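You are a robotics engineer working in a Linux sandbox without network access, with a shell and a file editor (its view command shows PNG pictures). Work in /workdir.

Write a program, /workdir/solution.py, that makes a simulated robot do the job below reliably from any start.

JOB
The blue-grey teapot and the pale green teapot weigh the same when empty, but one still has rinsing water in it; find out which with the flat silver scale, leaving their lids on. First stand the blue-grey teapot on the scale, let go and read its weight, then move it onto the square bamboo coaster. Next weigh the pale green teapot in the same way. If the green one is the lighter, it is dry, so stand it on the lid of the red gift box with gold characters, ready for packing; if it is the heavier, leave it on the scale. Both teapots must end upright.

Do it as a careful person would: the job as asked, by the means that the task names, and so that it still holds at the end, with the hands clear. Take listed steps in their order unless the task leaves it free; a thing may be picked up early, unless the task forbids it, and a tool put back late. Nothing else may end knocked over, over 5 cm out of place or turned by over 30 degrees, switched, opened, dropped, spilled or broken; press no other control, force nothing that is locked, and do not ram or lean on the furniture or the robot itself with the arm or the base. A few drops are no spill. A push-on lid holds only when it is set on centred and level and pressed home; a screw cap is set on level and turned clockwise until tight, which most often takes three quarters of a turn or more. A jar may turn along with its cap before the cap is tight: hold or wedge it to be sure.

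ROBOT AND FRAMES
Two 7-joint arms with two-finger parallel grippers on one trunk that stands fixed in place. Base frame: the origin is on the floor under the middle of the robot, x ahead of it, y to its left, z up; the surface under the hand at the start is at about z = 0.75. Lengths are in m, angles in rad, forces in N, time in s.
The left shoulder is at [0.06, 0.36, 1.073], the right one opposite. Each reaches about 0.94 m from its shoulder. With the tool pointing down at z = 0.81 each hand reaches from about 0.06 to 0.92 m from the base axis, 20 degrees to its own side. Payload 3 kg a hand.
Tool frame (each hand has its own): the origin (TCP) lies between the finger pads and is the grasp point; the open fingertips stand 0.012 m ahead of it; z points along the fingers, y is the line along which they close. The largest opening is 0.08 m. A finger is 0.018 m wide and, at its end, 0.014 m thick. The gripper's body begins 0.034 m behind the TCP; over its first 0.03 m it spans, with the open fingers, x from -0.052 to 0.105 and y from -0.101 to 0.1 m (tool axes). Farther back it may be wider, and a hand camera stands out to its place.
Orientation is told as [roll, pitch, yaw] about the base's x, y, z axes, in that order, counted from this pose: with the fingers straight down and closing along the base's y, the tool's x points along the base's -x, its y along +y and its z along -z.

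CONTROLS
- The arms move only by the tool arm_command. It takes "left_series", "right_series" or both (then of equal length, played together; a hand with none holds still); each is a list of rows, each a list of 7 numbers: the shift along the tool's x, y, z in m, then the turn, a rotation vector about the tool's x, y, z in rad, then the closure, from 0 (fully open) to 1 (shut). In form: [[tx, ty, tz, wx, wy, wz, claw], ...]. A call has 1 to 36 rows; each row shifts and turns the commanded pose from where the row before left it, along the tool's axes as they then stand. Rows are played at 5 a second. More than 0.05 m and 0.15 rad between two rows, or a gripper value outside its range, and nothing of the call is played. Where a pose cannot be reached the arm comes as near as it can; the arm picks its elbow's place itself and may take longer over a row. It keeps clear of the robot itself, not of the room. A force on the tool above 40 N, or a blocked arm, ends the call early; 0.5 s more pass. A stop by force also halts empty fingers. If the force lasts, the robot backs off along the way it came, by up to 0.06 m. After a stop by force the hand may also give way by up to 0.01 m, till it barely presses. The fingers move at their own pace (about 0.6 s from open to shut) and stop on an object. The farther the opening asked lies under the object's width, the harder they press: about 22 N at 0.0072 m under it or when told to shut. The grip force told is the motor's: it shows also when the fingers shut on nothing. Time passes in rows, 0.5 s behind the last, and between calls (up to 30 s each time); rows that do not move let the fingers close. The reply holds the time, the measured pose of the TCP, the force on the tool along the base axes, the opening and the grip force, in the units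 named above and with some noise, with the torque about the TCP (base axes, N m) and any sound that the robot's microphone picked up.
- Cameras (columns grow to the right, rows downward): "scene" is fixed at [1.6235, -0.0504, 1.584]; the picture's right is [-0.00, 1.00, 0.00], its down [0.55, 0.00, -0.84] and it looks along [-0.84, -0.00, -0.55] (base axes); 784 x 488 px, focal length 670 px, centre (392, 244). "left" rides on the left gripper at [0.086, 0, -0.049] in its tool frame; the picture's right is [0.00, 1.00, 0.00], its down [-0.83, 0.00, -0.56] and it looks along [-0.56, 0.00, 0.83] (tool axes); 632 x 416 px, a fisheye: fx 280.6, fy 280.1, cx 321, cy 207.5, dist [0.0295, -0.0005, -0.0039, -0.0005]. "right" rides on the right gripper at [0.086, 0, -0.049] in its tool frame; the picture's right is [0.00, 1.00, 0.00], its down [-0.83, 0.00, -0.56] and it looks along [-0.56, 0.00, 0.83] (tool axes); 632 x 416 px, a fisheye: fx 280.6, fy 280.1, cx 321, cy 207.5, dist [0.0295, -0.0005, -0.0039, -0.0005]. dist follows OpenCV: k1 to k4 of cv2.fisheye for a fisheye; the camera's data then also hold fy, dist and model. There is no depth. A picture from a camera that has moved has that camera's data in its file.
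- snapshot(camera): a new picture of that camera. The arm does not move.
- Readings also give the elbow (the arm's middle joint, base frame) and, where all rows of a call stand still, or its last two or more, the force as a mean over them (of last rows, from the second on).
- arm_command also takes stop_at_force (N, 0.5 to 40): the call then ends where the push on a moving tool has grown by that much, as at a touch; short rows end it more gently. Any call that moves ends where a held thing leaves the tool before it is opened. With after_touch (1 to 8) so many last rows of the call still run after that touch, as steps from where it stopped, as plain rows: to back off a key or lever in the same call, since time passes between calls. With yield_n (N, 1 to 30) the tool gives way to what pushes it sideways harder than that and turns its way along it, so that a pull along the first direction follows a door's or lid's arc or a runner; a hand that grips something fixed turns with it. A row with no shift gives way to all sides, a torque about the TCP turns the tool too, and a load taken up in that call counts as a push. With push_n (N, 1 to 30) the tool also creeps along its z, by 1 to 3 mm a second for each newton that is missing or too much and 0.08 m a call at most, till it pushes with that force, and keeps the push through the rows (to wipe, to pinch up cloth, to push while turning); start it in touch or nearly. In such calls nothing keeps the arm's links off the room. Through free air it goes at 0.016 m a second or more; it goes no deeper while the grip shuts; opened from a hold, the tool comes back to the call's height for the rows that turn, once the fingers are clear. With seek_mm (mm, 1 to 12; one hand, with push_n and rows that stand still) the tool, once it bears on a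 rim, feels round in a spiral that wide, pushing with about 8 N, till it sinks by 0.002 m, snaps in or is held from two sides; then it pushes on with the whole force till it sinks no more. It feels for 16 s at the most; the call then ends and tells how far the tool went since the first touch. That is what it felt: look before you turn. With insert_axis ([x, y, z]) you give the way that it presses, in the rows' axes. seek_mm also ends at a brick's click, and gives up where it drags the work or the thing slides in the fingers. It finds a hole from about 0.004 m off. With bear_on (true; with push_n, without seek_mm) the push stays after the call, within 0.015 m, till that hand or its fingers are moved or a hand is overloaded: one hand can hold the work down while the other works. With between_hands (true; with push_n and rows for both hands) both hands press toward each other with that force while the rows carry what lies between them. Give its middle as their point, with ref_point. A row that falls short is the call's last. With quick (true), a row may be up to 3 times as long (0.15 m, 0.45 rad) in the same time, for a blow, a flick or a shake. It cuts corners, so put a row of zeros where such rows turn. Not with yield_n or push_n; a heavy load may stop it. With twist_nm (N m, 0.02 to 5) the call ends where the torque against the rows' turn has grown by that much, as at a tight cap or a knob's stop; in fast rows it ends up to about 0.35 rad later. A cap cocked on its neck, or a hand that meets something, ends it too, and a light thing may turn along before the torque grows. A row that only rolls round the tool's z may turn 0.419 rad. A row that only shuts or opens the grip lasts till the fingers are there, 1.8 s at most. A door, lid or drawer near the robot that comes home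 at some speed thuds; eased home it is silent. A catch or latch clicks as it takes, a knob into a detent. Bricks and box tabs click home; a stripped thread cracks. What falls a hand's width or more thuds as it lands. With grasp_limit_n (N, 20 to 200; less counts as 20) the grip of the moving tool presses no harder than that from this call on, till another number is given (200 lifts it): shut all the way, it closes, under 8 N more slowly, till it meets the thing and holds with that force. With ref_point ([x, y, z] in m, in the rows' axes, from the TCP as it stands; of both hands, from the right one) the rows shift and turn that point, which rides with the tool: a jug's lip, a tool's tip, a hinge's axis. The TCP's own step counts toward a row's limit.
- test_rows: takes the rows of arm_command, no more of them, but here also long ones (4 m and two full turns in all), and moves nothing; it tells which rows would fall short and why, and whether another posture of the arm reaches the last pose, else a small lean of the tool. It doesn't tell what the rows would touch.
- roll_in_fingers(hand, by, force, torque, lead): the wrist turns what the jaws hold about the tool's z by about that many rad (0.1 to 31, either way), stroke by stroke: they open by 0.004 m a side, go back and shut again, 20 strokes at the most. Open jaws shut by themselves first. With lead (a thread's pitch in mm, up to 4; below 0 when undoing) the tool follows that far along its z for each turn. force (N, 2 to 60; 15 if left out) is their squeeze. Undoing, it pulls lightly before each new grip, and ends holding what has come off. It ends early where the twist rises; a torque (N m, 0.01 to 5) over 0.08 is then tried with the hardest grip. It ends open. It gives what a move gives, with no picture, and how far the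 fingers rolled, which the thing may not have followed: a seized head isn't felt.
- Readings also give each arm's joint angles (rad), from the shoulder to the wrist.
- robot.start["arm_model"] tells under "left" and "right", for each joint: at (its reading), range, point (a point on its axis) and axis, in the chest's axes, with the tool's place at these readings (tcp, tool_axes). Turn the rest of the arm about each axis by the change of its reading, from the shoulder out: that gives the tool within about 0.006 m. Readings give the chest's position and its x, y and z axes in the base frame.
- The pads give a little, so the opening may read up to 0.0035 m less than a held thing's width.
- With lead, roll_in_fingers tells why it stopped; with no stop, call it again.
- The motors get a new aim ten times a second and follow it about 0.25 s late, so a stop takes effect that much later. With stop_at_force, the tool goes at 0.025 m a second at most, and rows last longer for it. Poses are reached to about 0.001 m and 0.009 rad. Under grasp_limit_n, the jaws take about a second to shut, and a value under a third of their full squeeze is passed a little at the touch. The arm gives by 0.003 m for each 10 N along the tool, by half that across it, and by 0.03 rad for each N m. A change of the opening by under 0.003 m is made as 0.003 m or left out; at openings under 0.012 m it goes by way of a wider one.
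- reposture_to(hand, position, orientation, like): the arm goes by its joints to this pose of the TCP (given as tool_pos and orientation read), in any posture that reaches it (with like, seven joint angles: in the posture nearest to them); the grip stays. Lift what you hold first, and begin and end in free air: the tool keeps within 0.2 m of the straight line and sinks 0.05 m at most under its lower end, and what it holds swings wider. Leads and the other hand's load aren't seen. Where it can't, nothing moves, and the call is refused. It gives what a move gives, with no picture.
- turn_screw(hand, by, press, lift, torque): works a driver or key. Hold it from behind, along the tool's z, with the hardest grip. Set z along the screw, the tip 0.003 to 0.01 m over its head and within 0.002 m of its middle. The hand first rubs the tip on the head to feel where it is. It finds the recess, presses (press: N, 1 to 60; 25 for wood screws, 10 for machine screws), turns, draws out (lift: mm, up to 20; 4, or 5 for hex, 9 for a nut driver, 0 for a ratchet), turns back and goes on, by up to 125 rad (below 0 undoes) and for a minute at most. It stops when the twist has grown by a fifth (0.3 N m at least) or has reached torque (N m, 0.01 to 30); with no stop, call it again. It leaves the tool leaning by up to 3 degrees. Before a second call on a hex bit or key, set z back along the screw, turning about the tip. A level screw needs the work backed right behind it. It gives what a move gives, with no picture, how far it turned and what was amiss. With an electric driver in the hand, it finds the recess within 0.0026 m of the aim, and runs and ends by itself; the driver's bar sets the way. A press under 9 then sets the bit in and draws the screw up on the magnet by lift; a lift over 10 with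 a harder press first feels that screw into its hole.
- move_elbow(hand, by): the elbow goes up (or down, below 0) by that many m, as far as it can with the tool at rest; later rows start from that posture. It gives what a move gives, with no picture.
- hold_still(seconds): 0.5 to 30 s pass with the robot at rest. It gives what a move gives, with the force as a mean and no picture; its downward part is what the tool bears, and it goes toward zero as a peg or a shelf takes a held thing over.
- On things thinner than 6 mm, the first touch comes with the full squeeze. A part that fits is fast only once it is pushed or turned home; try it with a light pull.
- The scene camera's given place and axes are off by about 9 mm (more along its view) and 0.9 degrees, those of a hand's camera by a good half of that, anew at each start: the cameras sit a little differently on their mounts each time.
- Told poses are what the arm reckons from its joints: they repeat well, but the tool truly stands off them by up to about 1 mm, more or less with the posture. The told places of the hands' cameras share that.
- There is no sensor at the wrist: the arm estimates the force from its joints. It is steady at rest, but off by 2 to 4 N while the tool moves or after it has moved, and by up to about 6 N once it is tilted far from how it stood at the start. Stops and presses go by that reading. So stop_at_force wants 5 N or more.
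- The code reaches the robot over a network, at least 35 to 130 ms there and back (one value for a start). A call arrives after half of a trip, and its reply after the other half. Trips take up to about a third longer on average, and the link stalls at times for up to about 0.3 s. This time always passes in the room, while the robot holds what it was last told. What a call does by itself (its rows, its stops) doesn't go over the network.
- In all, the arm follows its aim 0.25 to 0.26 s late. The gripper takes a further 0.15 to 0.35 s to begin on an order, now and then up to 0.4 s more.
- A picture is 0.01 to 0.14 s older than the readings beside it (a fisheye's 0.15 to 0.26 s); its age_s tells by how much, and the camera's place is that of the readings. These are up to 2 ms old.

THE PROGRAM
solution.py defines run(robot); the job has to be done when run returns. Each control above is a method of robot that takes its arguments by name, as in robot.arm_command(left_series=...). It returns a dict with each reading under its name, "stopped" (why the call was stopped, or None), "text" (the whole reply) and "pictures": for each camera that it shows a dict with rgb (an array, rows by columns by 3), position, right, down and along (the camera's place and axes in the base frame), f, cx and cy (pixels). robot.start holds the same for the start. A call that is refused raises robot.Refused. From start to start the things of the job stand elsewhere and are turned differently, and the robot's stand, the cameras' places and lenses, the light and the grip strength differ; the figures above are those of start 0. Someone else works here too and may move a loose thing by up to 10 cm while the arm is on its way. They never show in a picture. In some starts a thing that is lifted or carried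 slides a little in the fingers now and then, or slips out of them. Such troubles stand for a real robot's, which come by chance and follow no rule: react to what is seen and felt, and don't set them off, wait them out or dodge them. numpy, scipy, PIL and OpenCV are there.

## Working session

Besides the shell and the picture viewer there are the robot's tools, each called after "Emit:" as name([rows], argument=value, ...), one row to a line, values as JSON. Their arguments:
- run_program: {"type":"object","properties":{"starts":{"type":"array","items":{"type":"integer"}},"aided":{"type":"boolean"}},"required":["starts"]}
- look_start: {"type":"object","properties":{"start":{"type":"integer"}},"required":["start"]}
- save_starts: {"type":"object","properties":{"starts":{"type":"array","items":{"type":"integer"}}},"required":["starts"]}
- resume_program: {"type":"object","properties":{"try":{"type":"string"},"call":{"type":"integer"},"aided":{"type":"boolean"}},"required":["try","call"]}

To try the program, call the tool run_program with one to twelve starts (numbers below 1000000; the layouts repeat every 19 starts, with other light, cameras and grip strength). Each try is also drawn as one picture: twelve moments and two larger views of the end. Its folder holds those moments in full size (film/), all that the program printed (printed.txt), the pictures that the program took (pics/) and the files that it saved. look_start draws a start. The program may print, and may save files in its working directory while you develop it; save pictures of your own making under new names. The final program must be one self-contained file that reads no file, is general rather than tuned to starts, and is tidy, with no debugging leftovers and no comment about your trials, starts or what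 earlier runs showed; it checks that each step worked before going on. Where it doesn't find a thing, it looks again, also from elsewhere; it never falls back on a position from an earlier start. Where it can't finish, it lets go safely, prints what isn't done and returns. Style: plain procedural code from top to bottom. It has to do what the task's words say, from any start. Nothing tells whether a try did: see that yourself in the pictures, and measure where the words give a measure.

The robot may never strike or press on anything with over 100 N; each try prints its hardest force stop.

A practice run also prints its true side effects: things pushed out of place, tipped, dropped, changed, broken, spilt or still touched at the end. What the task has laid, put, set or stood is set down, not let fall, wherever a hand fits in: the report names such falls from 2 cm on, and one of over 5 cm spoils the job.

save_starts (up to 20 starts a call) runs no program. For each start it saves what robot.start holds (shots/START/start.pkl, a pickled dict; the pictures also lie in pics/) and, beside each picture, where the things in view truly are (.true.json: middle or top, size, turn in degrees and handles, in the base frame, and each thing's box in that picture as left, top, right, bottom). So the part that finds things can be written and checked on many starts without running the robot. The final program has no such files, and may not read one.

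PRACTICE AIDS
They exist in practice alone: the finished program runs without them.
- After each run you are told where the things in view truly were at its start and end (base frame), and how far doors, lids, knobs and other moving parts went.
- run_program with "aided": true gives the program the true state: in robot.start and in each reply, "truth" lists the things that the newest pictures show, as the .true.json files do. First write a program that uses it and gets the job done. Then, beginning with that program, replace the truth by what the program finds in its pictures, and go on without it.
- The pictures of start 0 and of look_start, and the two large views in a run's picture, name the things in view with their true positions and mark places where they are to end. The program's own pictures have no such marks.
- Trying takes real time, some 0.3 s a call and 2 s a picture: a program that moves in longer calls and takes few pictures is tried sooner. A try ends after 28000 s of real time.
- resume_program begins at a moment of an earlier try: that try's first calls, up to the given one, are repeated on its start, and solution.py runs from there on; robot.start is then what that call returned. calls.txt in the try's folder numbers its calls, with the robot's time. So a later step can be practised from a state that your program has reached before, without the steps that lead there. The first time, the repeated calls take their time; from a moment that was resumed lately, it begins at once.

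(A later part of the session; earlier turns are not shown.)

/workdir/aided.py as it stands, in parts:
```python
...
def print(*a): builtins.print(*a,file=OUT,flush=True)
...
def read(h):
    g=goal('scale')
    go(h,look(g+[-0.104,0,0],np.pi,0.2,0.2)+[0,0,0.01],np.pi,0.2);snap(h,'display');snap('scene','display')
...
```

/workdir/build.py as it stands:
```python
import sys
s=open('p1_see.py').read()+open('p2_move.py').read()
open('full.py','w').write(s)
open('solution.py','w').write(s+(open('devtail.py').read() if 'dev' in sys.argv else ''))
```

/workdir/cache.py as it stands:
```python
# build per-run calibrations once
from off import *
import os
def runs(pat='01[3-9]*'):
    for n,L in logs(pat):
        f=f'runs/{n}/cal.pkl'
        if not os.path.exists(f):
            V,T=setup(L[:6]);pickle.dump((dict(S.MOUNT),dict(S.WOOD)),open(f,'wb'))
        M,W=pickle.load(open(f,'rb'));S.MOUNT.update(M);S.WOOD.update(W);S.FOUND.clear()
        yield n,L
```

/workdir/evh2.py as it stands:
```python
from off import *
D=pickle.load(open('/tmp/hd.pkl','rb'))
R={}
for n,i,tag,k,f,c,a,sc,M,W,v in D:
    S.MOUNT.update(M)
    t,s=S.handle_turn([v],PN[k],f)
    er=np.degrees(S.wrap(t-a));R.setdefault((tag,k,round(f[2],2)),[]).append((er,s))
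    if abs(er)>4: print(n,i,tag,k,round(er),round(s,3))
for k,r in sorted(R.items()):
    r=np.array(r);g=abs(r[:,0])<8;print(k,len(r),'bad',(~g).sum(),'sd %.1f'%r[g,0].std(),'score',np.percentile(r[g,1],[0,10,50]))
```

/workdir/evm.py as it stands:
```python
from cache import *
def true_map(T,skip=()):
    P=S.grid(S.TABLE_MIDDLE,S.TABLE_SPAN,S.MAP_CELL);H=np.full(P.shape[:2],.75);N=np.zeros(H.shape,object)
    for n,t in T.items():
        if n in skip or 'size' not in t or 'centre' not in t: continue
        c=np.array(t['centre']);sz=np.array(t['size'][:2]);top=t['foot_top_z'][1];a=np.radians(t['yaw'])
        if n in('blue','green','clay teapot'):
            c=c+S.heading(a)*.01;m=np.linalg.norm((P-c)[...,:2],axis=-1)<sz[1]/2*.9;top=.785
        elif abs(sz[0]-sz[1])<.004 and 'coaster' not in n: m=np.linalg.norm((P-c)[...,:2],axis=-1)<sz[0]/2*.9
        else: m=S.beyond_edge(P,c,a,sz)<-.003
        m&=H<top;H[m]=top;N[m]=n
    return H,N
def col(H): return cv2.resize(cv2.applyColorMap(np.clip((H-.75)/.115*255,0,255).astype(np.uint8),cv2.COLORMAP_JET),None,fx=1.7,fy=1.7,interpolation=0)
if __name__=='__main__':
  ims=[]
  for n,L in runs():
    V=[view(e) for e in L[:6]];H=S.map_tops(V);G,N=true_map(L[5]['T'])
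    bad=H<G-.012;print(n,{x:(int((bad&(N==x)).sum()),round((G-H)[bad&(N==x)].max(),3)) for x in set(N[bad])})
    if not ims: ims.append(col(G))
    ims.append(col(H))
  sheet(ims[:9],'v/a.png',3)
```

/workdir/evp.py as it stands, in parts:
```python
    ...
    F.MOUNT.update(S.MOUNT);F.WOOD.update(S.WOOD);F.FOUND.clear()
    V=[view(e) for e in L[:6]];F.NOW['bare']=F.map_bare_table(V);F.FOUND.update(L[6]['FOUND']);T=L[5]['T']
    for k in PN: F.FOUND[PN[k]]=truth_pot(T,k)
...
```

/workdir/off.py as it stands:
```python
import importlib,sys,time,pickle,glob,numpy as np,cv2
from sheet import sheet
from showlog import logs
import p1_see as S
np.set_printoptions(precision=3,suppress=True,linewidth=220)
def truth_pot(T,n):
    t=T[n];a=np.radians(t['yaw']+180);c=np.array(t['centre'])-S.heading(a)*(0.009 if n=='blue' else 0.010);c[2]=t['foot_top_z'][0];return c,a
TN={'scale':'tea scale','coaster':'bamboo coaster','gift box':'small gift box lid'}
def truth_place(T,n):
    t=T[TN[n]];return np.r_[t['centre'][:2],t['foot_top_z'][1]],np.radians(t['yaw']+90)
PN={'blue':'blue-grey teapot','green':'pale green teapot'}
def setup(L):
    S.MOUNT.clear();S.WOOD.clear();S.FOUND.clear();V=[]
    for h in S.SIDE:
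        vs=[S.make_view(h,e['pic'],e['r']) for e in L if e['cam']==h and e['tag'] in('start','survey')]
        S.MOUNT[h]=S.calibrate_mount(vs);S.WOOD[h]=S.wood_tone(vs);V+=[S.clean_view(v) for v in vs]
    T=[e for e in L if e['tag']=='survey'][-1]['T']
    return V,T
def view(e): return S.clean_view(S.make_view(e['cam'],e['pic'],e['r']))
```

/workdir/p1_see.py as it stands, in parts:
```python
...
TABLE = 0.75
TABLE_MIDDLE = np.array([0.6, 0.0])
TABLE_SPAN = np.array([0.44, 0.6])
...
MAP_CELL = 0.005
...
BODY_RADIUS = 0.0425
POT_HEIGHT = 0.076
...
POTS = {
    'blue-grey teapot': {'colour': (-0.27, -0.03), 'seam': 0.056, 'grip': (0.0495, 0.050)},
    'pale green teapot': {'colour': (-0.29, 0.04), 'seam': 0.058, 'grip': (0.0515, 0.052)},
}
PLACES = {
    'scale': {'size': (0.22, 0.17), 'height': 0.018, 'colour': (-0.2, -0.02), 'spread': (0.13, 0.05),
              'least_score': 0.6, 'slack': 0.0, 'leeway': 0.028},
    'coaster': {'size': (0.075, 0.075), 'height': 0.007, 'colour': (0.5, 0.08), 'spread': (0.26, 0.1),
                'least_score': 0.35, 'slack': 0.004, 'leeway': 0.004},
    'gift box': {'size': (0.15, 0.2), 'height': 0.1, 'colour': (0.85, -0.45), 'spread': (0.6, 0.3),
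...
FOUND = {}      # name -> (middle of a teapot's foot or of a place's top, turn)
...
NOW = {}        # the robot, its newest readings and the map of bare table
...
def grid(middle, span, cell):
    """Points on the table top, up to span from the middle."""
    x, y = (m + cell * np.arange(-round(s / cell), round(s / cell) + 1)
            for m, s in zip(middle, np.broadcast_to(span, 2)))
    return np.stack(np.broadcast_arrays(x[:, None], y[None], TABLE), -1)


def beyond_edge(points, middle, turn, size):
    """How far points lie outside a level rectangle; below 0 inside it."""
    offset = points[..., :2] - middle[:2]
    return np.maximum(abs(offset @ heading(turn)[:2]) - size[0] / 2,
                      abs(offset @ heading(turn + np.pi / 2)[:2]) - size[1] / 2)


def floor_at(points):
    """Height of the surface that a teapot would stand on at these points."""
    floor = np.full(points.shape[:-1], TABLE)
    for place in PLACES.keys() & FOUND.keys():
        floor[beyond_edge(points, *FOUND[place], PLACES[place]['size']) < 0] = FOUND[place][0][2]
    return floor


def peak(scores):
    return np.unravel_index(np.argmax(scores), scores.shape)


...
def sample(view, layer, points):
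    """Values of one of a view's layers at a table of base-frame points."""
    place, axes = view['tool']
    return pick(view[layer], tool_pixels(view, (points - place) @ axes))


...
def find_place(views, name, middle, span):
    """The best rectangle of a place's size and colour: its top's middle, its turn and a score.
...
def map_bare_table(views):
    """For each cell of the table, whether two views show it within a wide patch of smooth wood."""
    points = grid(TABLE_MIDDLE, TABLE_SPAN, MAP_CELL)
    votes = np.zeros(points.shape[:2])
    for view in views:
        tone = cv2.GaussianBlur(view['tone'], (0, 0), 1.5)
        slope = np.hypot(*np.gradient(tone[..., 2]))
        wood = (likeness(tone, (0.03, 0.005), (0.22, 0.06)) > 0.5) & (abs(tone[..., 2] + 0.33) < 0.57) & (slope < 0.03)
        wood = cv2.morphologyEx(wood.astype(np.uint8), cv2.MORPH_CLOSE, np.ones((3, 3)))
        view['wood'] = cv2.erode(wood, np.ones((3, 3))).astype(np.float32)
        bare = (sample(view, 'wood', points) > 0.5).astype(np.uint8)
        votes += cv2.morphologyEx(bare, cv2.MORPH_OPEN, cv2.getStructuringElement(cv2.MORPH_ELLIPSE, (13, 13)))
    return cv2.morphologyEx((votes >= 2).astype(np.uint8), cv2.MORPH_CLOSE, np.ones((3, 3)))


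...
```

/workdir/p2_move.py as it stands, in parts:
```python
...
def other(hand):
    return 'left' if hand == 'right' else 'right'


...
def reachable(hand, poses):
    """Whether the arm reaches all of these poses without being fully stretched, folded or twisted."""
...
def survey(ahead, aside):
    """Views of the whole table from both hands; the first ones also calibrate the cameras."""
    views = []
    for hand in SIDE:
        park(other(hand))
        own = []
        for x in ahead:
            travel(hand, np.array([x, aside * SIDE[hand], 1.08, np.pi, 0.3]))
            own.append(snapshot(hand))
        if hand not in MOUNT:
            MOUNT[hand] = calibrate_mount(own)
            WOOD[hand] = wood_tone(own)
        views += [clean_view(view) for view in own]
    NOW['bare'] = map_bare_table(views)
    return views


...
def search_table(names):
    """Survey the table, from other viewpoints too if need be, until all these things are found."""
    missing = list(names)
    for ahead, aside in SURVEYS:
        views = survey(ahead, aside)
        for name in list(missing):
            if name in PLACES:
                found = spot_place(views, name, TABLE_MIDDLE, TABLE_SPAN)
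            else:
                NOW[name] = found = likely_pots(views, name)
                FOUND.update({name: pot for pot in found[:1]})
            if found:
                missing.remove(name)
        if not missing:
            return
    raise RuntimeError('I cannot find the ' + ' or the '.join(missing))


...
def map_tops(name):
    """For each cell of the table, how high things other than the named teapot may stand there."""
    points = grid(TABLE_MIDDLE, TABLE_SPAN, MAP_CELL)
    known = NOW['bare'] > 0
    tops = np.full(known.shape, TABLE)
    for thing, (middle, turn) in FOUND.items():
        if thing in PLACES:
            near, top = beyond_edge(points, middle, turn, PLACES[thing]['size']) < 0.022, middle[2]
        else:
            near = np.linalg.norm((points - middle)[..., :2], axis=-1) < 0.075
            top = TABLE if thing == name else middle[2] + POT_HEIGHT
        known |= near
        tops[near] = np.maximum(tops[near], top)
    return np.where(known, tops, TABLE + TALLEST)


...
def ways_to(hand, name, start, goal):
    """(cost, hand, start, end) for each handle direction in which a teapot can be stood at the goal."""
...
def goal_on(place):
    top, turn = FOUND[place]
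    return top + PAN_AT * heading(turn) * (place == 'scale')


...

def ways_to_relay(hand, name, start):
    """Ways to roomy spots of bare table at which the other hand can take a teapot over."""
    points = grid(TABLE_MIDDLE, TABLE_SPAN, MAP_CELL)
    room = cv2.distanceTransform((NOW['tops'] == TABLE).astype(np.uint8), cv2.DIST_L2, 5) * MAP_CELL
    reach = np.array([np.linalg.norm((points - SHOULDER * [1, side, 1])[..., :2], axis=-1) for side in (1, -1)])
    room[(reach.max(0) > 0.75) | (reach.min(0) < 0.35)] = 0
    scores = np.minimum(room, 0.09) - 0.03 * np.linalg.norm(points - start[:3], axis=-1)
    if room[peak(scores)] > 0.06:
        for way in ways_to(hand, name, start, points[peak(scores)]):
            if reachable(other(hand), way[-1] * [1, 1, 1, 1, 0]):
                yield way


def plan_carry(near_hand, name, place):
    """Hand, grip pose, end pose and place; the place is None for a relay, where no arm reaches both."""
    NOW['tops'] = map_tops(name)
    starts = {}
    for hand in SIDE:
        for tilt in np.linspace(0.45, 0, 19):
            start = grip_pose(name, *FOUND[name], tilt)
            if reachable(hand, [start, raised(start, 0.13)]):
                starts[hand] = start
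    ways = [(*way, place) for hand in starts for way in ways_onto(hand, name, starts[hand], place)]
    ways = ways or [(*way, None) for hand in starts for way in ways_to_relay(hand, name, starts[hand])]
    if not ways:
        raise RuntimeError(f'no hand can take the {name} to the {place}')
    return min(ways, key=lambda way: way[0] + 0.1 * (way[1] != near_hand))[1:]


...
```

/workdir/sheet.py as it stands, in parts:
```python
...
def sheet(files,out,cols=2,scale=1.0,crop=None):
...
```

View /workdir/v/a.png

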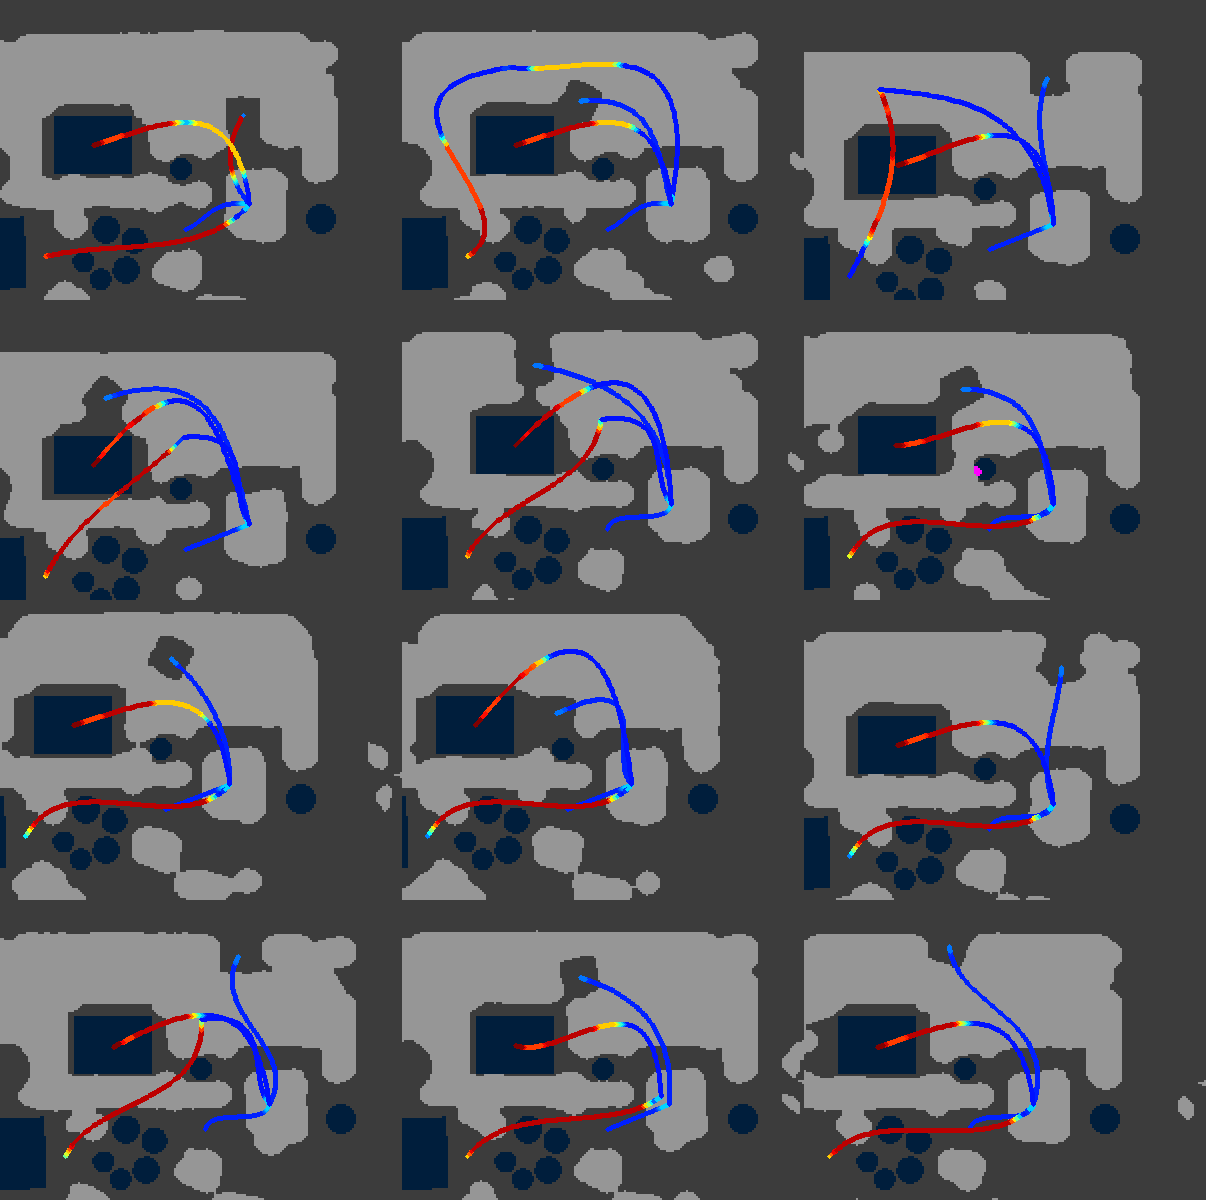

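```bash
cd /workdir && python - <<'E'
s=open('p1_see.py').read()
s=s.replace('''    """For each cell of the table, whether two views show it within a wide patch of smooth wood."""
    points = grid(TABLE_MIDDLE, TABLE_SPAN, MAP_CELL)
''','''    """For each cell of the table, whether two views show it within a wide patch of smooth wood or known things."""
    points = grid(TABLE_MIDDLE, TABLE_SPAN, MAP_CELL)
    known = np.any([distance_to(thing, points) < 0.014 for thing in FOUND], 0)
''').replace("bare = (sample(view, 'wood', points) > 0.5).astype(np.uint8)","bare = ((sample(view, 'wood', points) > 0.5) | known).astype(np.uint8)")
s=s.replace('''def floor_at(points):''','''def distance_to(thing, points):
    """How far points lie beside a place or a teapot's body."""
    if thing in PLACES:
        return beyond_edge(points, *FOUND[thing], PLACES[thing]['size'])
    return np.linalg.norm((points - FOUND[thing][0])[..., :2], axis=-1) - BODY_RADIUS


def floor_at(points):''').replace("floor[beyond_edge(points, *FOUND[place], PLACES[place]['size']) < 0]","floor[distance_to(place, points) < 0]")
open('p1_see.py','w').write(s)
s=open('p2_move.py').read()
s=s.replace("    NOW['bare'] = map_bare_table(views)\n    return views","    return views")
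s=s.replace("""        if not missing:
            return
""","""        if not missing:
            NOW['bare'] = map_bare_table(views)
            return
""")
s=s.replace("""    for thing, (middle, turn) in FOUND.items():
        if thing in PLACES:
            near, top = beyond_edge(points, middle, turn, PLACES[thing]['size']) < 0.022, middle[2]
        else:
            near = np.linalg.norm((points - middle)[..., :2], axis=-1) < 0.075
            top = TABLE if thing == name else middle[2] + POT_HEIGHT
""","""    for thing, (middle, _) in FOUND.items():
        near = distance_to(thing, points) < (0.022 if thing in PLACES else 0.032)
        top = TABLE if thing == name else middle[2] + POT_HEIGHT * (thing in POTS)
""")
s=s.replace("def ways_to_relay(hand, name, start):","def ways_to_relay(hand, name, start, place):").replace("ways_to_relay(hand, name, starts[hand])","ways_to_relay(hand, name, starts[hand], place)")
s=s.replace("""    scores = np.minimum(room, 0.09) - 0.03 * np.linalg.norm(points - start[:3], axis=-1)
""","""    detour = np.linalg.norm(points - start[:3], axis=-1) + np.linalg.norm(points - goal_on(place), axis=-1)
    scores = np.minimum(room, 0.085) - 0.04 * detour
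""")
open('p2_move.py','w').write(s)
s=open('evp.py').read()
s=s.replace("F.NOW['bare']=F.map_bare_table(V);F.FOUND.update(L[6]['FOUND'])","F.FOUND.update(L[6]['FOUND']);F.NOW['bare']=F.map_bare_table(V)")
open('evp.py','w').write(s)
E
python build.py dev; python evp.py
```

```text
20 l len0.23 high0.00 from0.00 gap60 | l len0.25 high0.00 from0.00 gap95 | r len0.74 high0.62 from0.00 gap105 | r len0.72 high0.38 from0.14 gap52 2s
24 l len0.23 high0.00 from0.00 gap60 | l len0.40 high0.00 from0.00 gap36 | rR len0.78 high0.56 from0.06 gap69 | l len0.30 high0.00 from0.00 gap88 | l len0.62 high0.25 from0.24 gap62 2s
32 l len0.23 high0.00 from0.00 gap60 | l len0.39 high0.00 from0.00 gap75 | rR len0.68 high0.36 from0.15 gap28 | l len0.37 high0.00 from0.00 gap66 | l len0.65 high0.18 from0.35 gap67 2s
34 l len0.23 high0.00 from0.00 gap60 | l len0.58 high0.00 from0.00 gap55 | rR len0.69 high0.52 from0.00 gap62 | l len0.39 high0.00 from0.00 gap64 | l len0.72 high0.17 from0.44 gap50 3s
35 l len0.23 high0.00 from0.00 gap60 | l len0.56 high0.00 from0.00 gap68 | rR len0.68 high0.63 from0.00 gap76 | l len0.39 high0.00 from0.00 gap62 | l len0.69 high0.15 from0.41 gap45 3s
38 l len0.23 high0.00 from0.00 gap60 | l len0.42 high0.00 from0.00 gap55 | r len0.74 high0.62 from0.00 gap105 | r len0.64 high0.24 from0.27 gap71 2s
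40 l len0.23 high0.00 from0.00 gap60 | l len0.38 high0.00 from0.00 gap87 | r len0.73 high0.55 from0.06 gap104 | r len0.63 high0.21 from0.30 gap39 2s
41 l len0.23 high0.00 from0.00 gap52 | l len0.38 high0.00 from0.00 gap31 | r len0.74 high0.58 from0.05 gap104 | r len0.78 high0.19 from0.47 gap51 2s
42 l len0.23 high0.00 from0.00 gap60 | l len0.37 high0.00 from0.00 gap98 | r len0.74 high0.56 from0.05 gap105 | r len0.62 high0.17 from0.32 gap50 2s
44 l len0.23 high0.00 from0.00 gap60 | l len0.42 high0.00 from0.00 gap74 | rR len0.68 high0.64 from0.00 gap77 | l len0.39 high0.00 from0.00 gap62 | l len0.64 high0.16 from0.35 gap57 3s
45 l len0.23 high0.00 from0.00 gap60 | l len0.44 high0.00 from0.00 gap76 | r len0.72 high0.55 from0.00 gap40 | r len0.60 high0.21 from0.26 gap55 2s
46 l len0.23 high0.00 from0.00 gap60 | l len0.49 high0.00 from0.00 gap73 | r len0.73 high0.62 from0.00 gap104 | r len0.71 high0.18 from0.38 gap71 2s
47 l len0.22 high0.00 from0.00 gap58 | l len0.45 high0.00 from0.00 gap62 | r len0.71 high0.53 from0.00 gap46 | r len0.58 high0.25 from0.20 gap52 2s
48 l len0.23 high0.00 from0.00 gap60 | l len0.27 high0.00 from0.00 gap90 | rR len1.01 high0.51 from0.00 gap47 | l len0.48 high0.28 from0.06 gap88 | l len0.51 high0.29 from0.10 gap79 3s
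49 l len0.22 high0.00 from0.00 gap59 | l len0.29 high0.00 from0.00 gap106 | r len0.74 high0.60 from0.00 gap99 | r len0.67 high0.17 from0.37 gap52 2s
50 l len0.23 high0.00 from0.00 gap60 | l len0.45 high0.00 from0.00 gap74 | r len0.74 high0.63 from0.00 gap104 | r len0.62 high0.17 from0.33 gap50 2s
52 l len0.25 high0.00 from0.00 gap40 | l len0.28 high0.00 from0.00 gap106 | r len0.72 high0.56 from0.05 gap105 | r len0.62 high0.17 from0.32 gap50 2s
```

View /workdir/v/a.png

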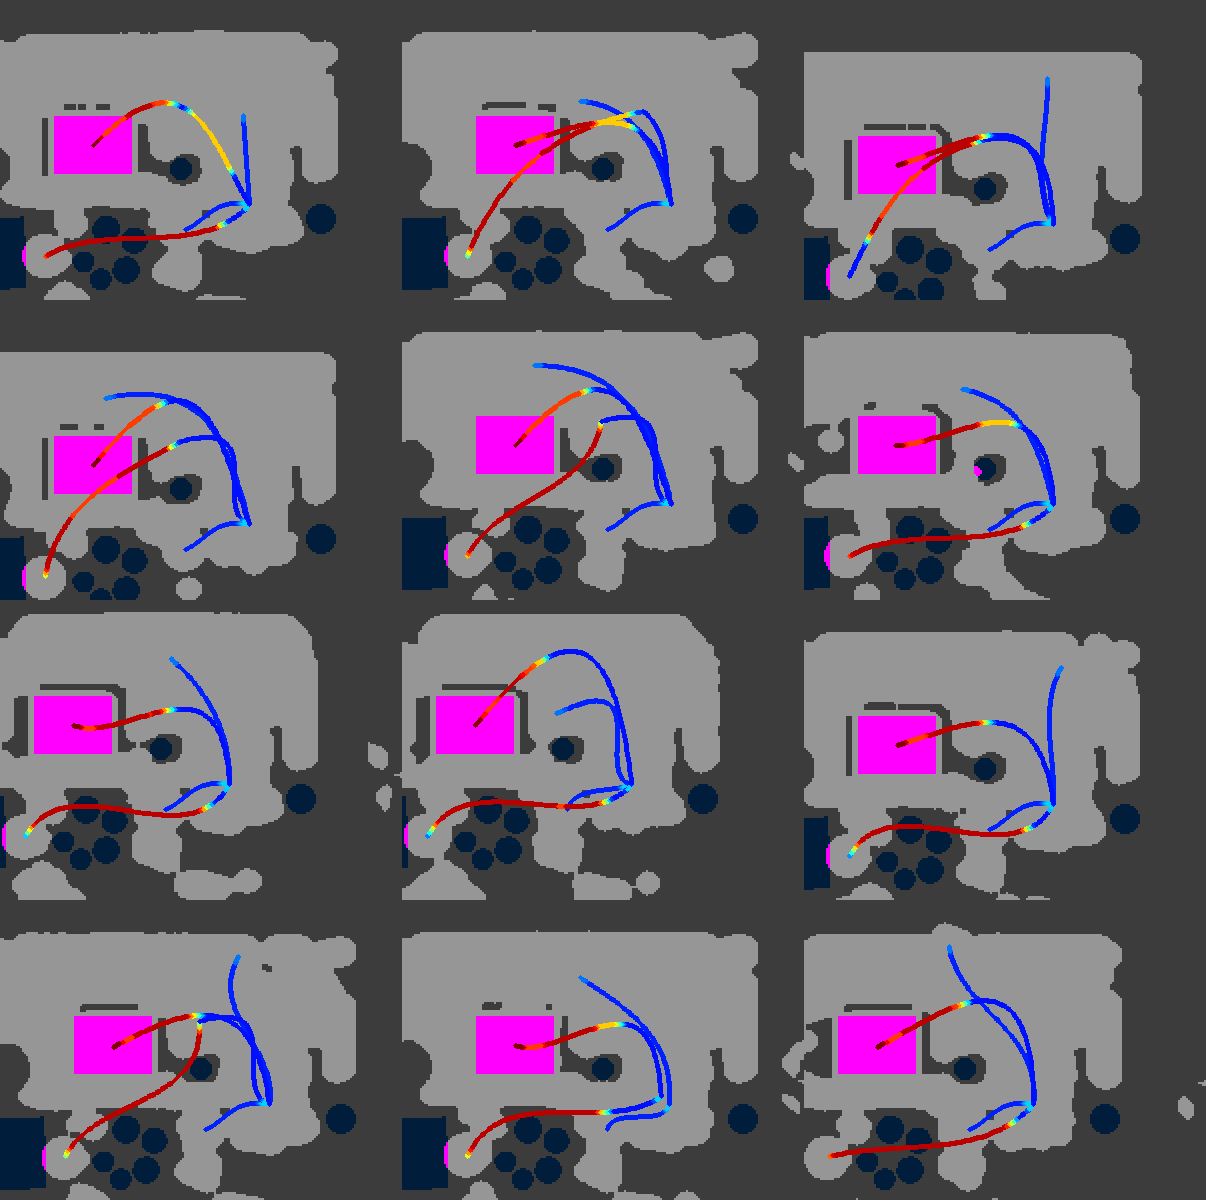

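```bash
cd /workdir && python - <<'E'
s=open('p2_move.py').read()
s=s.replace("""    room[(reach.max(0) > 0.75) | (reach.min(0) < 0.35)] = 0
""","""    fit = (room > 0.065) & (reach.max(0) < 0.75) & (reach.min(0) > 0.35)
""").replace("""    scores = np.minimum(room, 0.085) - 0.04 * detour
    if room[peak(scores)] > 0.06:
        for way in ways_to(hand, name, start, points[peak(scores)]):
            if reachable(other(hand), way[-1] * [1, 1, 1, 1, 0]):
                yield way
""","""    scores = np.minimum(room, 0.085) - 0.1 * detour
    while fit.any():
        spot = points[peak(np.where(fit, scores, -np.inf))]
        ways = [way for way in ways_to(hand, name, start, spot) if reachable(other(hand), way[-1] * [1, 1, 1, 1, 0])]
        if ways:
            return ways
        fit &= np.linalg.norm(points - spot, axis=-1) > 0.05
    return []
""").replace("Ways to roomy spots of bare table at which","Ways to a roomy spot of bare table at which")
open('p2_move.py','w').write(s)
E
python build.py dev; python evp.py | grep R
```

```text
24 l len0.23 high0.00 from0.00 gap60 | l len0.40 high0.00 from0.00 gap36 | rR len0.78 high0.56 from0.06 gap69 | l len0.30 high0.00 from0.00 gap88 | l len0.62 high0.25 from0.24 gap62 2s
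32 l len0.23 high0.00 from0.00 gap60 | l len0.39 high0.00 from0.00 gap75 | rR len0.68 high0.36 from0.15 gap28 | l len0.37 high0.00 from0.00 gap66 | l len0.65 high0.18 from0.35 gap67 2s
34 l len0.23 high0.00 from0.00 gap60 | l len0.58 high0.00 from0.00 gap55 | rR len0.69 high0.52 from0.00 gap62 | l len0.39 high0.00 from0.00 gap64 | l len0.72 high0.17 from0.44 gap50 2s
35 l len0.23 high0.00 from0.00 gap60 | l len0.56 high0.00 from0.00 gap68 | rR len0.68 high0.63 from0.00 gap76 | l len0.39 high0.00 from0.00 gap62 | l len0.69 high0.15 from0.41 gap45 3s
44 l len0.23 high0.00 from0.00 gap60 | l len0.42 high0.00 from0.00 gap74 | rR len0.68 high0.64 from0.00 gap77 | l len0.39 high0.00 from0.00 gap62 | l len0.64 high0.16 from0.35 gap57 2s
48 l len0.23 high0.00 from0.00 gap60 | l len0.27 high0.00 from0.00 gap90 | rR len0.68 high0.63 from0.00 gap77 | l len0.42 high0.23 from0.06 gap74 | l len0.51 high0.29 from0.10 gap79 2s
```

Emit:
run_program(starts=[52,38,32,48], aided=true)

```text
start 52: the program ran to its end; ended at 272 s after 154 calls; force stops 0; side effects: none; picture: runs/016_start52/film.png
truly, at the start (base frame, m): teapot middle [0.73, 0.069, 0.778], turned -90.0 degrees; tea scale pan top [0.668, 0.22, 0.768], turned -90.0 degrees; bamboo coaster middle [0.423, 0.274, 0.753], turned -112.0 degrees; teapot middle [0.808, -0.29, 0.779], turned -178.0 degrees; small gift box lid middle [0.52, -0.17, 0.837], turned -90.0 degrees; clay teapot lid middle [0.731, -0.138, 0.807], turned -90.0 degrees; cork stopper middle [0.759, -0.067, 0.816], turned -90.0 degrees; clay teapot middle [0.741, -0.14, 0.777], turned 164.0 degrees; teapot lid middle [0.798, -0.29, 0.812], turned -18.0 degrees; small gift box middle [0.52, -0.17, 0.798], turned -90.0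 degrees; tea caddy middle [0.759, -0.067, 0.782], turned -90.0 degrees; tea cup middle [0.812, -0.194, 0.767], turned -90.0 degrees; tea jar middle [0.833, -0.087, 0.783], turned -90.0 degrees; chipped tea cup middle [0.856, -0.151, 0.767], turned -90.0 degrees; dial middle [0.58, 0.05, 0.798], turned to 0.0 degrees (shut 0.0, open 355.0); teapot lid middle [0.73, 0.06, 0.81], turned -20.0 degrees
truly, at the end (base frame, m): teapot middle [0.413, 0.274, 0.785], turned 0.0 degrees; tea scale pan top [0.668, 0.22, 0.768], turned -90.0 degrees; bamboo coaster middle [0.423, 0.274, 0.753], turned -112.0 degrees; teapot middle [0.51, -0.174, 0.879], turned 15.0 degrees; small gift box lid middle [0.52, -0.17, 0.837], turned -90.0 degrees; teapot lid middle [0.423, 0.274, 0.817], turned 70.0 degrees; pressed tea button middle [0.58, -0.455, 0.761], turned -90.0 degrees; pressed tea button middle [0.58, -0.425, 0.761], turned -90.0 degrees; tea dish middle [0.58, -0.44, 0.759], turned -90.0 degrees; tasting bowl middle [0.59, -0.59, 0.773], turned -90.0 degrees; teapot lid middle [0.52, -0.171, 0.912], turned 175.0 degrees; teaspoon middle [0.595, 0.34, 0.757], turned 0.0 degrees; tea tin middle [0.705, 0.4, 0.805], turned -90.0 degrees; small gift box middle [0.52, -0.17, 0.798], turned -90.0 degrees
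truly, parts that move: dial turns from 0 (shut) to 355 (open) degrees: 0 at the start, 0 to 0 on the way, 0 at the end; tea scale tare button slides from 0 (shut) to 2 (open) mm: -0 at the start, -0 to -0 on the way, -0 at the end; travel case lid turns from 0 (shut) to 125 (open) degrees: 3.9 at the start, 3.9 to 3.9 on the way, 3.9 at the end
The blue-grey teapot weighs 199 g.
The pale green teapot weighs 159 g.
The pale green teapot is dry and stands on the gift box.

start 38: the program ran to its end; ended at 293 s after 168 calls; force stops 0; side effects: none; picture: runs/016_start38/film.png
truly, at the start (base frame, m): teapot middle [0.73, 0.069, 0.778], turned -90.0 degrees; tea scale pan top [0.668, 0.22, 0.768], turned -90.0 degrees; bamboo coaster middle [0.377, -0.005, 0.753], turned 27.0 degrees; teapot middle [0.808, -0.29, 0.779], turned -178.0 degrees; small gift box lid middle [0.52, -0.17, 0.837], turned -90.0 degrees; teapot lid middle [0.798, -0.29, 0.812], turned -18.0 degrees; tea scale tare button middle [0.564, 0.165, 0.769], slid to -0.0 (shut 0.0, open 0.002); pressed tea button middle [0.58, -0.425, 0.761], turned -90.0 degrees; worn gift box lid middle [0.793, -0.453, 0.82], turned -88.0 degrees; tea dish middle [0.58, -0.44, 0.759], turned -90.0 degrees; pressed tea button middle [0.58, -0.455, 0.761], turned -90.0 degrees; dial middle [0.58, 0.05, 0.798], turned to 0.0 degrees (shut 0.0, open 355.0); clay teapot lid middle [0.731, -0.138, 0.807], turned -90.0 degrees; small gift box middle [0.52, -0.17, 0.798], turned -90.0 degrees; tea scale middle [0.65, 0.22, 0.759], turned -90.0 degrees; teaspoon middle [0.595, 0.34, 0.757], turned 0.0 degrees
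truly, at the end (base frame, m): teapot middle [0.373, -0.002, 0.785], turned -45.0 degrees; tea scale pan top [0.668, 0.22, 0.768], turned -90.0 degrees; bamboo coaster middle [0.377, -0.005, 0.753], turned 27.0 degrees; teapot middle [0.51, -0.177, 0.879], turned 15.0 degrees; small gift box lid middle [0.52, -0.17, 0.837], turned -90.0 degrees; pressed tea button middle [0.58, -0.455, 0.761], turned -90.0 degrees; pressed tea button middle [0.58, -0.425, 0.761], turned -90.0 degrees; tea dish middle [0.58, -0.44, 0.759], turned -90.0 degrees; teapot lid middle [0.519, -0.174, 0.912], turned 174.0 degrees; tasting bowl middle [0.59, -0.59, 0.773], turned -90.0 degrees; teaspoon middle [0.595, 0.34, 0.757], turned 0.0 degrees; tea tin middle [0.705, 0.4, 0.805], turned -90.0 degrees; small gift box middle [0.52, -0.17, 0.798], turned -90.0 degrees
truly, parts that move: tea scale tare button slides from 0 (shut) to 2 (open) mm: -0 at the start, -0 to -0 on the way, -0 at the end; dial turns from 0 (shut) to 355 (open) degrees: 0 at the start, 0 to 0 on the way, 0 at the end; travel case lid turns from 0 (shut) to 125 (open) degrees: 3.9 at the start, 3.9 to 3.9 on the way, 3.9 at the end
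The blue-grey teapot slipped out of the fingers.
The blue-grey teapot weighs 199 g.
The pale green teapot weighs 159 g.
The pale green teapot is dry and stands on the gift box.

start 32: the program ran to its end; ended at 306 s after 174 calls; force stops 0; side effects: none; picture: runs/016_start32/film.png
truly, at the start (base frame, m): teapot middle [0.78, 0.069, 0.778], turned -90.0 degrees; tea scale pan top [0.718, 0.22, 0.768], turned -90.0 degrees; bamboo coaster middle [0.351, 0.205, 0.753], turned -179.0 degrees; teapot middle [0.858, -0.29, 0.779], turned -178.0 degrees; small gift box lid middle [0.57, -0.17, 0.837], turned -90.0 degrees; small gift box middle [0.57, -0.17, 0.798], turned -90.0 degrees; tea scale tare button middle [0.614, 0.165, 0.769], slid to -0.0 (shut 0.0, open 0.002); dial middle [0.63, 0.05, 0.798], turned to 0.0 degrees (shut 0.0, open 355.0); tea scale middle [0.7, 0.22, 0.759], turned -90.0 degrees; tea timer middle [0.63, 0.05, 0.767], turned -90.0 degrees; clay teapot lid middle [0.781, -0.137, 0.807], turned -90.0 degrees; teaspoon middle [0.645, 0.34, 0.757], turned 0.0 degrees; cork stopper middle [0.81, -0.066, 0.816], turned -90.0 degrees; clay teapot middle [0.791, -0.14, 0.777], turned 164.0 degrees; tea tin middle [0.755, 0.4, 0.805], turned -90.0 degrees; teapot lid middle [0.78, 0.06, 0.81], turned -19.0 degrees
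truly, at the end (base frame, m): teapot middle [0.36, 0.213, 0.785], turned -135.0 degrees; tea scale pan top [0.718, 0.22, 0.768], turned -90.0 degrees; bamboo coaster middle [0.351, 0.205, 0.753], turned -179.0 degrees; teapot middle [0.562, -0.169, 0.879], turned 0.0 degrees; small gift box lid middle [0.57, -0.17, 0.837], turned -90.0 degrees; teapot lid middle [0.357, 0.208, 0.817], turned -64.0 degrees; pressed tea button middle [0.63, -0.455, 0.761], turned -90.0 degrees; pressed tea button middle [0.63, -0.425, 0.761], turned -90.0 degrees; tea dish middle [0.63, -0.44, 0.759], turned -90.0 degrees; teapot lid middle [0.572, -0.169, 0.912], turned 159.0 degrees; tasting bowl middle [0.64, -0.59, 0.773], turned -90.0 degrees; teaspoon middle [0.645, 0.34, 0.757], turned 0.0 degrees
truly, parts that move: tea scale tare button slides from 0 (shut) to 2 (open) mm: -0 at the start, -0 to -0 on the way, -0 at the end; dial turns from 0 (shut) to 355 (open) degrees: 0 at the start, 0 to 0 on the way, 0 at the end; travel case lid turns from 0 (shut) to 125 (open) degrees: 3.9 at the start, 3.9 to 3.9 on the way, 3.9 at the end
The blue-grey teapot weighs 199 g.
The pale green teapot weighs 159 g.
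The pale green teapot is dry and stands on the gift box.

start 48: the program ran to its end; ended at 301 s after 175 calls; force stops 0; side effects: none; picture: runs/016_start48/film.png
truly, at the start (base frame, m): teapot middle [0.73, 0.119, 0.778], turned -90.0 degrees; tea scale pan top [0.668, 0.27, 0.768], turned -90.0 degrees; bamboo coaster middle [0.429, 0.246, 0.753], turned -148.0 degrees; teapot middle [0.808, -0.24, 0.779], turned -178.0 degrees; small gift box lid middle [0.52, -0.12, 0.837], turned -90.0 degrees; tea scale tare button middle [0.564, 0.215, 0.769], slid to -0.0 (shut 0.0, open 0.002); dial middle [0.58, 0.1, 0.798], turned to 0.0 degrees (shut 0.0, open 355.0); clay teapot lid middle [0.731, -0.088, 0.807], turned -90.0 degrees; tea timer middle [0.58, 0.1, 0.767], turned -90.0 degrees; tea scale middle [0.65, 0.27, 0.759], turned -90.0 degrees; cork stopper middle [0.759, -0.017, 0.816], turned -90.0 degrees; clay teapot middle [0.741, -0.09, 0.777], turned 164.0 degrees; teapot lid middle [0.798, -0.24, 0.812], turned -18.0 degrees; small gift box middle [0.52, -0.12, 0.798], turned -90.0 degrees; teaspoon middle [0.595, 0.39, 0.757], turned 0.0 degrees; tea caddy middle [0.759, -0.017, 0.782], turned -90.0 degrees
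truly, at the end (base frame, m): teapot middle [0.418, 0.244, 0.785], turned 0.0 degrees; tea scale pan top [0.668, 0.27, 0.768], turned -90.0 degrees; bamboo coaster middle [0.429, 0.246, 0.753], turned -148.0 degrees; teapot middle [0.507, -0.12, 0.879], turned 0.0 degrees; small gift box lid middle [0.52, -0.12, 0.837], turned -90.0 degrees; teapot lid middle [0.427, 0.244, 0.817], turned 71.0 degrees; tasting bowl middle [0.59, -0.54, 0.773], turned -90.0 degrees; pressed tea button middle [0.58, -0.405, 0.761], turned -90.0 degrees; tea dish middle [0.58, -0.39, 0.759], turned -90.0 degrees; pressed tea button middle [0.58, -0.375, 0.761], turned -90.0 degrees; teaspoon middle [0.595, 0.39, 0.757], turned 0.0 degrees; teapot lid middle [0.516, -0.12, 0.912], turned 161.0 degrees; tea tin middle [0.705, 0.45, 0.805], turned -90.0 degrees; tea scale tare button middle [0.564, 0.215, 0.769], slid to -0.0 (shut 0.0, open 0.002); tea scale middle [0.65, 0.27, 0.759], turned -90.0 degrees
truly, parts that move: tea scale tare button slides from 0 (shut) to 2 (open) mm: -0 at the start, -0 to -0 on the way, -0 at the end; dial turns from 0 (shut) to 355 (open) degrees: 0 at the start, 0 to 0 on the way, 0 at the end; travel case lid turns from 0 (shut) to 125 (open) degrees: 3.9 at the start, 3.9 to 3.9 on the way, 3.9 at the end
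The blue-grey teapot weighs 199 g.
The pale green teapot weighs 159 g.
The pale green teapot is dry and stands on the gift box.
```

```bash
cd /workdir; python summ.py '016*'; grep -A2 'left the tool' runs/016*/out.txt | cut -c6-160; sed -n '/put_pot (pale green teapot scale/,/carry  ->/p' runs/016_start32/out.txt | cut -c1-150 | tail -22
```

```text
016_start32 s106 c73 b68 P72 
  plan[l t0.00 scale] g71 w0.0092 L0.860 s91 tilt3 P88 s100 s98 =199 s96 =199 P89 
  plan[l t0.00 coaster] g72 w0.0092 L0.849 c51 tilt3 P50 c13 P58 
  plan[r t0.28 None] g51 w0.009 L0.936 tilt3 P78 
  plan[l t0.00 scale] P81 
  plan[l t0.00 scale] g58 w0.009 L0.862 s91 tilt1 P82 s96 s93 =159 s88 =159 P82 
  plan[l t0.00 gift box] g65 w0.009 L0.944 b59 tilt2 P64 b67 cpu24
016_start38 s100 c55 b66 P82 
  plan[l t0.00 scale] g70 w0.0092 L0.860 SLIP@62.3 tilt2 P46 
  plan[l t0.00 scale] g45 w0.0094 L0.860 s92 tilt2 P54 s101 s97 =199 s93 =199 P54 
  plan[l t0.00 coaster] g38 w0.0094 L0.849 c48 tilt0 P46 c14 P73 
  plan[r t0.00 scale] g53 w0.0094 L0.934 s83 tilt4 P64 s82 s81 =159 s80 =159 P79 
  plan[l t0.00 gift box] g61 w0.0092 L0.944 b57 tilt5 P76 b66 cpu24
016_start48 s94 c64 b63 P86 
  plan[l t0.00 scale] g67 w0.0092 L0.860 s84 tilt0 P90 s94 s89 =199 s89 =199 P90 
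  plan[l t0.00 coaster] g65 w0.0092 L0.849 c37 tilt0 P84 c15 P65 
  plan[r t0.03 None] g55 w0.0092 L0.934 tilt7 P41 
  plan[l t0.00 scale] P37 
  plan[l t0.00 scale] g35 w0.0092 L0.904 s83 tilt0 P34 s84 s79 =159 s77 =159 P36 
  plan[l t0.00 gift box] g38 w0.0092 L0.944 b59 tilt3 P79 b67 cpu26
016_start52 s99 c68 b68 P82 
  plan[l t0.00 scale] g68 w0.0092 L0.859 s77 tilt4 P90 s81 s82 =199 s82 =199 P89 
  plan[l t0.00 coaster] g69 w0.0092 L0.849 c38 tilt4 P55 c12 P66 
  plan[r t0.00 scale] g51 w0.0092 L0.935 s80 tilt0 P45 s86 s71 =159 s71 =159 P79 
  plan[l t0.00 gift box] g55 w0.009 L0.944 b57 tilt5 P50 b64 cpu22
016_start38/out.txt:  62.3    move left [0.618  0.22   0.8601] at [0.7144, 0.1226, 0.8385] w 0.0 F [-0.8, 0.0, 0.1] stopped in row 12 (left hand): the held
016_start38/out.txt-  62.3       true blue [0.7302 0.082 ] 0.749 turn 1.588 tilt 2 handle in tool [21. 18. 51.]
016_start38/out.txt-  65.0    carry  -> None
 145.8    find_pot (view:right pale green teapot [ 0.848  -0.2905  0.75  ] 0.005) -> ([ 0.8475 -0.2905  0.75  ] 0.507)
 145.8    handle_turn ((view:right) pale green teapot [ 0.8475 -0.2905  0.75  ]) -> (0.035 0.475)
 152.5    move right [ 0.8992 -0.2887  0.814 ] at [0.8992, -0.2885, 0.8132] w 0.0283 F [-1.5, 0.4, 1.8]  
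 154.8    move right [ 0.8992 -0.2887  0.802 ] at [0.8993, -0.2888, 0.8032] w 0.0283 F [-1.2, 0.5, 3.5]  
 156.8    opening 0.0 0.009 34.1 [0.8992, -0.2889, 0.803]
 156.8       true green [ 0.848  -0.2903] 0.75 turn 0.035 tilt 0 handle in tool [11. -1. 22.]
 156.8    take_handle  -> True
 156.8 > carry (right pale green teapot [0.4553 0.0633 0.802  2.8798 0.275 ] None)
 156.8    way top 0.936 len 0.79
 178.6    move right [0.4553 0.0633 0.845 ] at [0.4568, 0.0644, 0.8464] w 0.009 F [0.3, -0.5, -0.7]  
 178.6       true blue [0.3536 0.2066] 0.757 turn 0.785 tilt 0 handle in tool [ 84. 166.  83.]
 178.6       true green [0.5047 0.0514] 0.788 turn 2.880 tilt 3 handle in tool [13. -0. 21.]
 180.6    move right [0.4568 0.0644 0.821 ] at [0.4564, 0.0643, 0.821] w 0.009 F [1.0, -0.2, 0.2]  
 180.6       true blue [0.3536 0.2066] 0.757 turn 0.785 tilt 0 handle in tool [ 91. 166.  58.]
 180.6       true green [0.5037 0.0514] 0.763 turn 2.880 tilt 3 handle in tool [14. -0. 22.]
 183.9    move right [0.4568 0.0644 0.785 ] at [0.4564, 0.0651, 0.8028] w 0.009 F [0.0, -0.5, 2.1] stopped in row 13 (right hand): the force on the to
 183.9       true blue [0.3536 0.2066] 0.757 turn 0.785 tilt 0 handle in tool [ 96. 166.  38.]
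 183.9       true green [0.5047 0.0514] 0.75 turn 2.880 tilt 0 handle in tool [12. -1. 22.]
 185.8    opening 0.028 0.0278 0.0 [0.4565, 0.065, 0.8028]
 185.8       true blue [0.3536 0.2066] 0.757 turn 0.785 tilt 0 handle in tool [ 96. 166.  39.]
 185.8       true green [0.5047 0.0514] 0.75 turn 2.880 tilt 0 handle in tool [13.  0. 22.]
 185.8    carry  -> None
```

```bash
cd /workdir && cat > evc.py <<'E'
from cache import *
ims=[];R={}
for n,L in runs(sys.argv[1]):
    for e in L:
        if e['tag']!='carry': continue
        v=view(e);q=v['tool'][0];T=e['T']
        p=min(TN,key=lambda p:np.linalg.norm(truth_place(T,p)[0][:2]-(q-.05*v['tool'][1][:,0])[:2]))
        c,a=truth_place(T,p);top,t,s=S.find_place([v],p,c,.11)
        R.setdefault(p,[]).append((*((top-c)@v['tool'][1]*1000)[:2],s,q[2]-c[2]-.05))
        if p=='coaster': ims.append(lab(e,n[-2:]))
for p in R: print(p,'\n',np.array(R[p]).T.round(2))
sheet(ims[:4],'v/a.png',2,.7)
E
python evc.py '016*'
```

```text
Traceback (most recent call last):
  File "/workdir/evc.py", line 10, in <module>
    if p=='coaster': ims.append(lab(e,n[-2:]))
                                ^^^
NameError: name 'lab' is not defined
```

View /workdir/v/a.png

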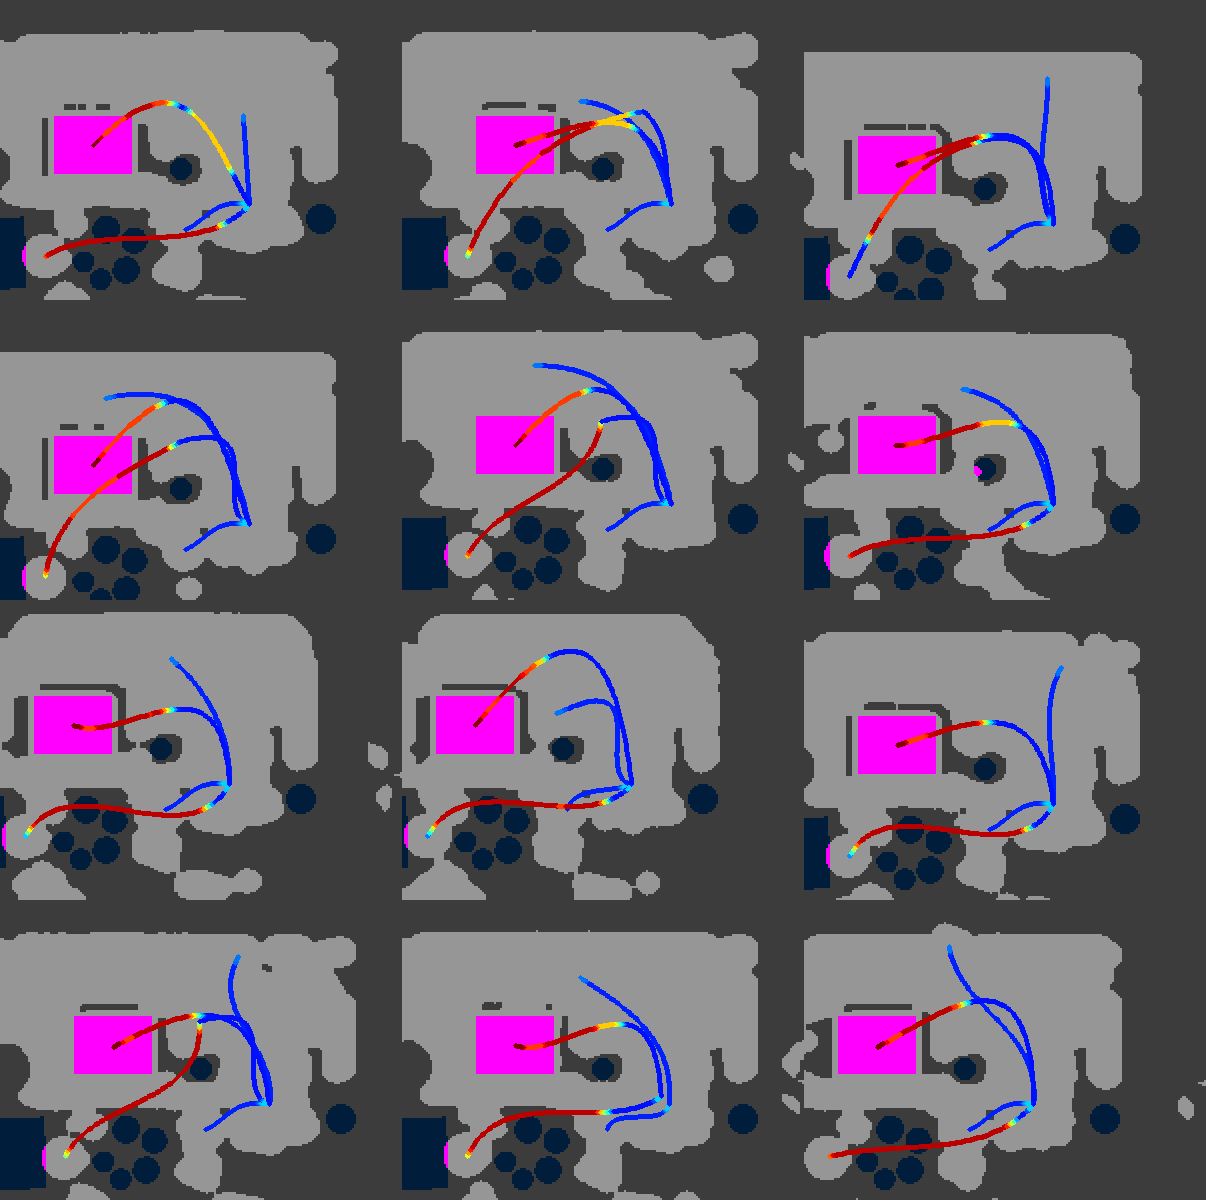

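```bash
cd /workdir && sed -i '1a from showlog import lab' evc.py && python evc.py '016*'
```

```text
scale 
 [[0.   0.   0.   0.   0.   0.   0.   0.  ]
 [0.   0.   0.   0.   0.   0.   0.   0.  ]
 [0.91 0.88 0.93 0.82 0.82 0.81 0.78 0.78]
 [0.04 0.04 0.04 0.04 0.04 0.04 0.04 0.04]]
coaster 
 [[0.   0.   1.87 1.87]
 [0.   0.   0.   0.01]
 [0.51 0.48 0.37 0.38]
 [0.04 0.04 0.04 0.04]]
gift box 
 [[10.    9.66 15.    9.66]
 [-0.03  2.6   0.07  2.59]
 [ 0.59  0.57  0.59  0.57]
 [ 0.04  0.04  0.04  0.04]]
```

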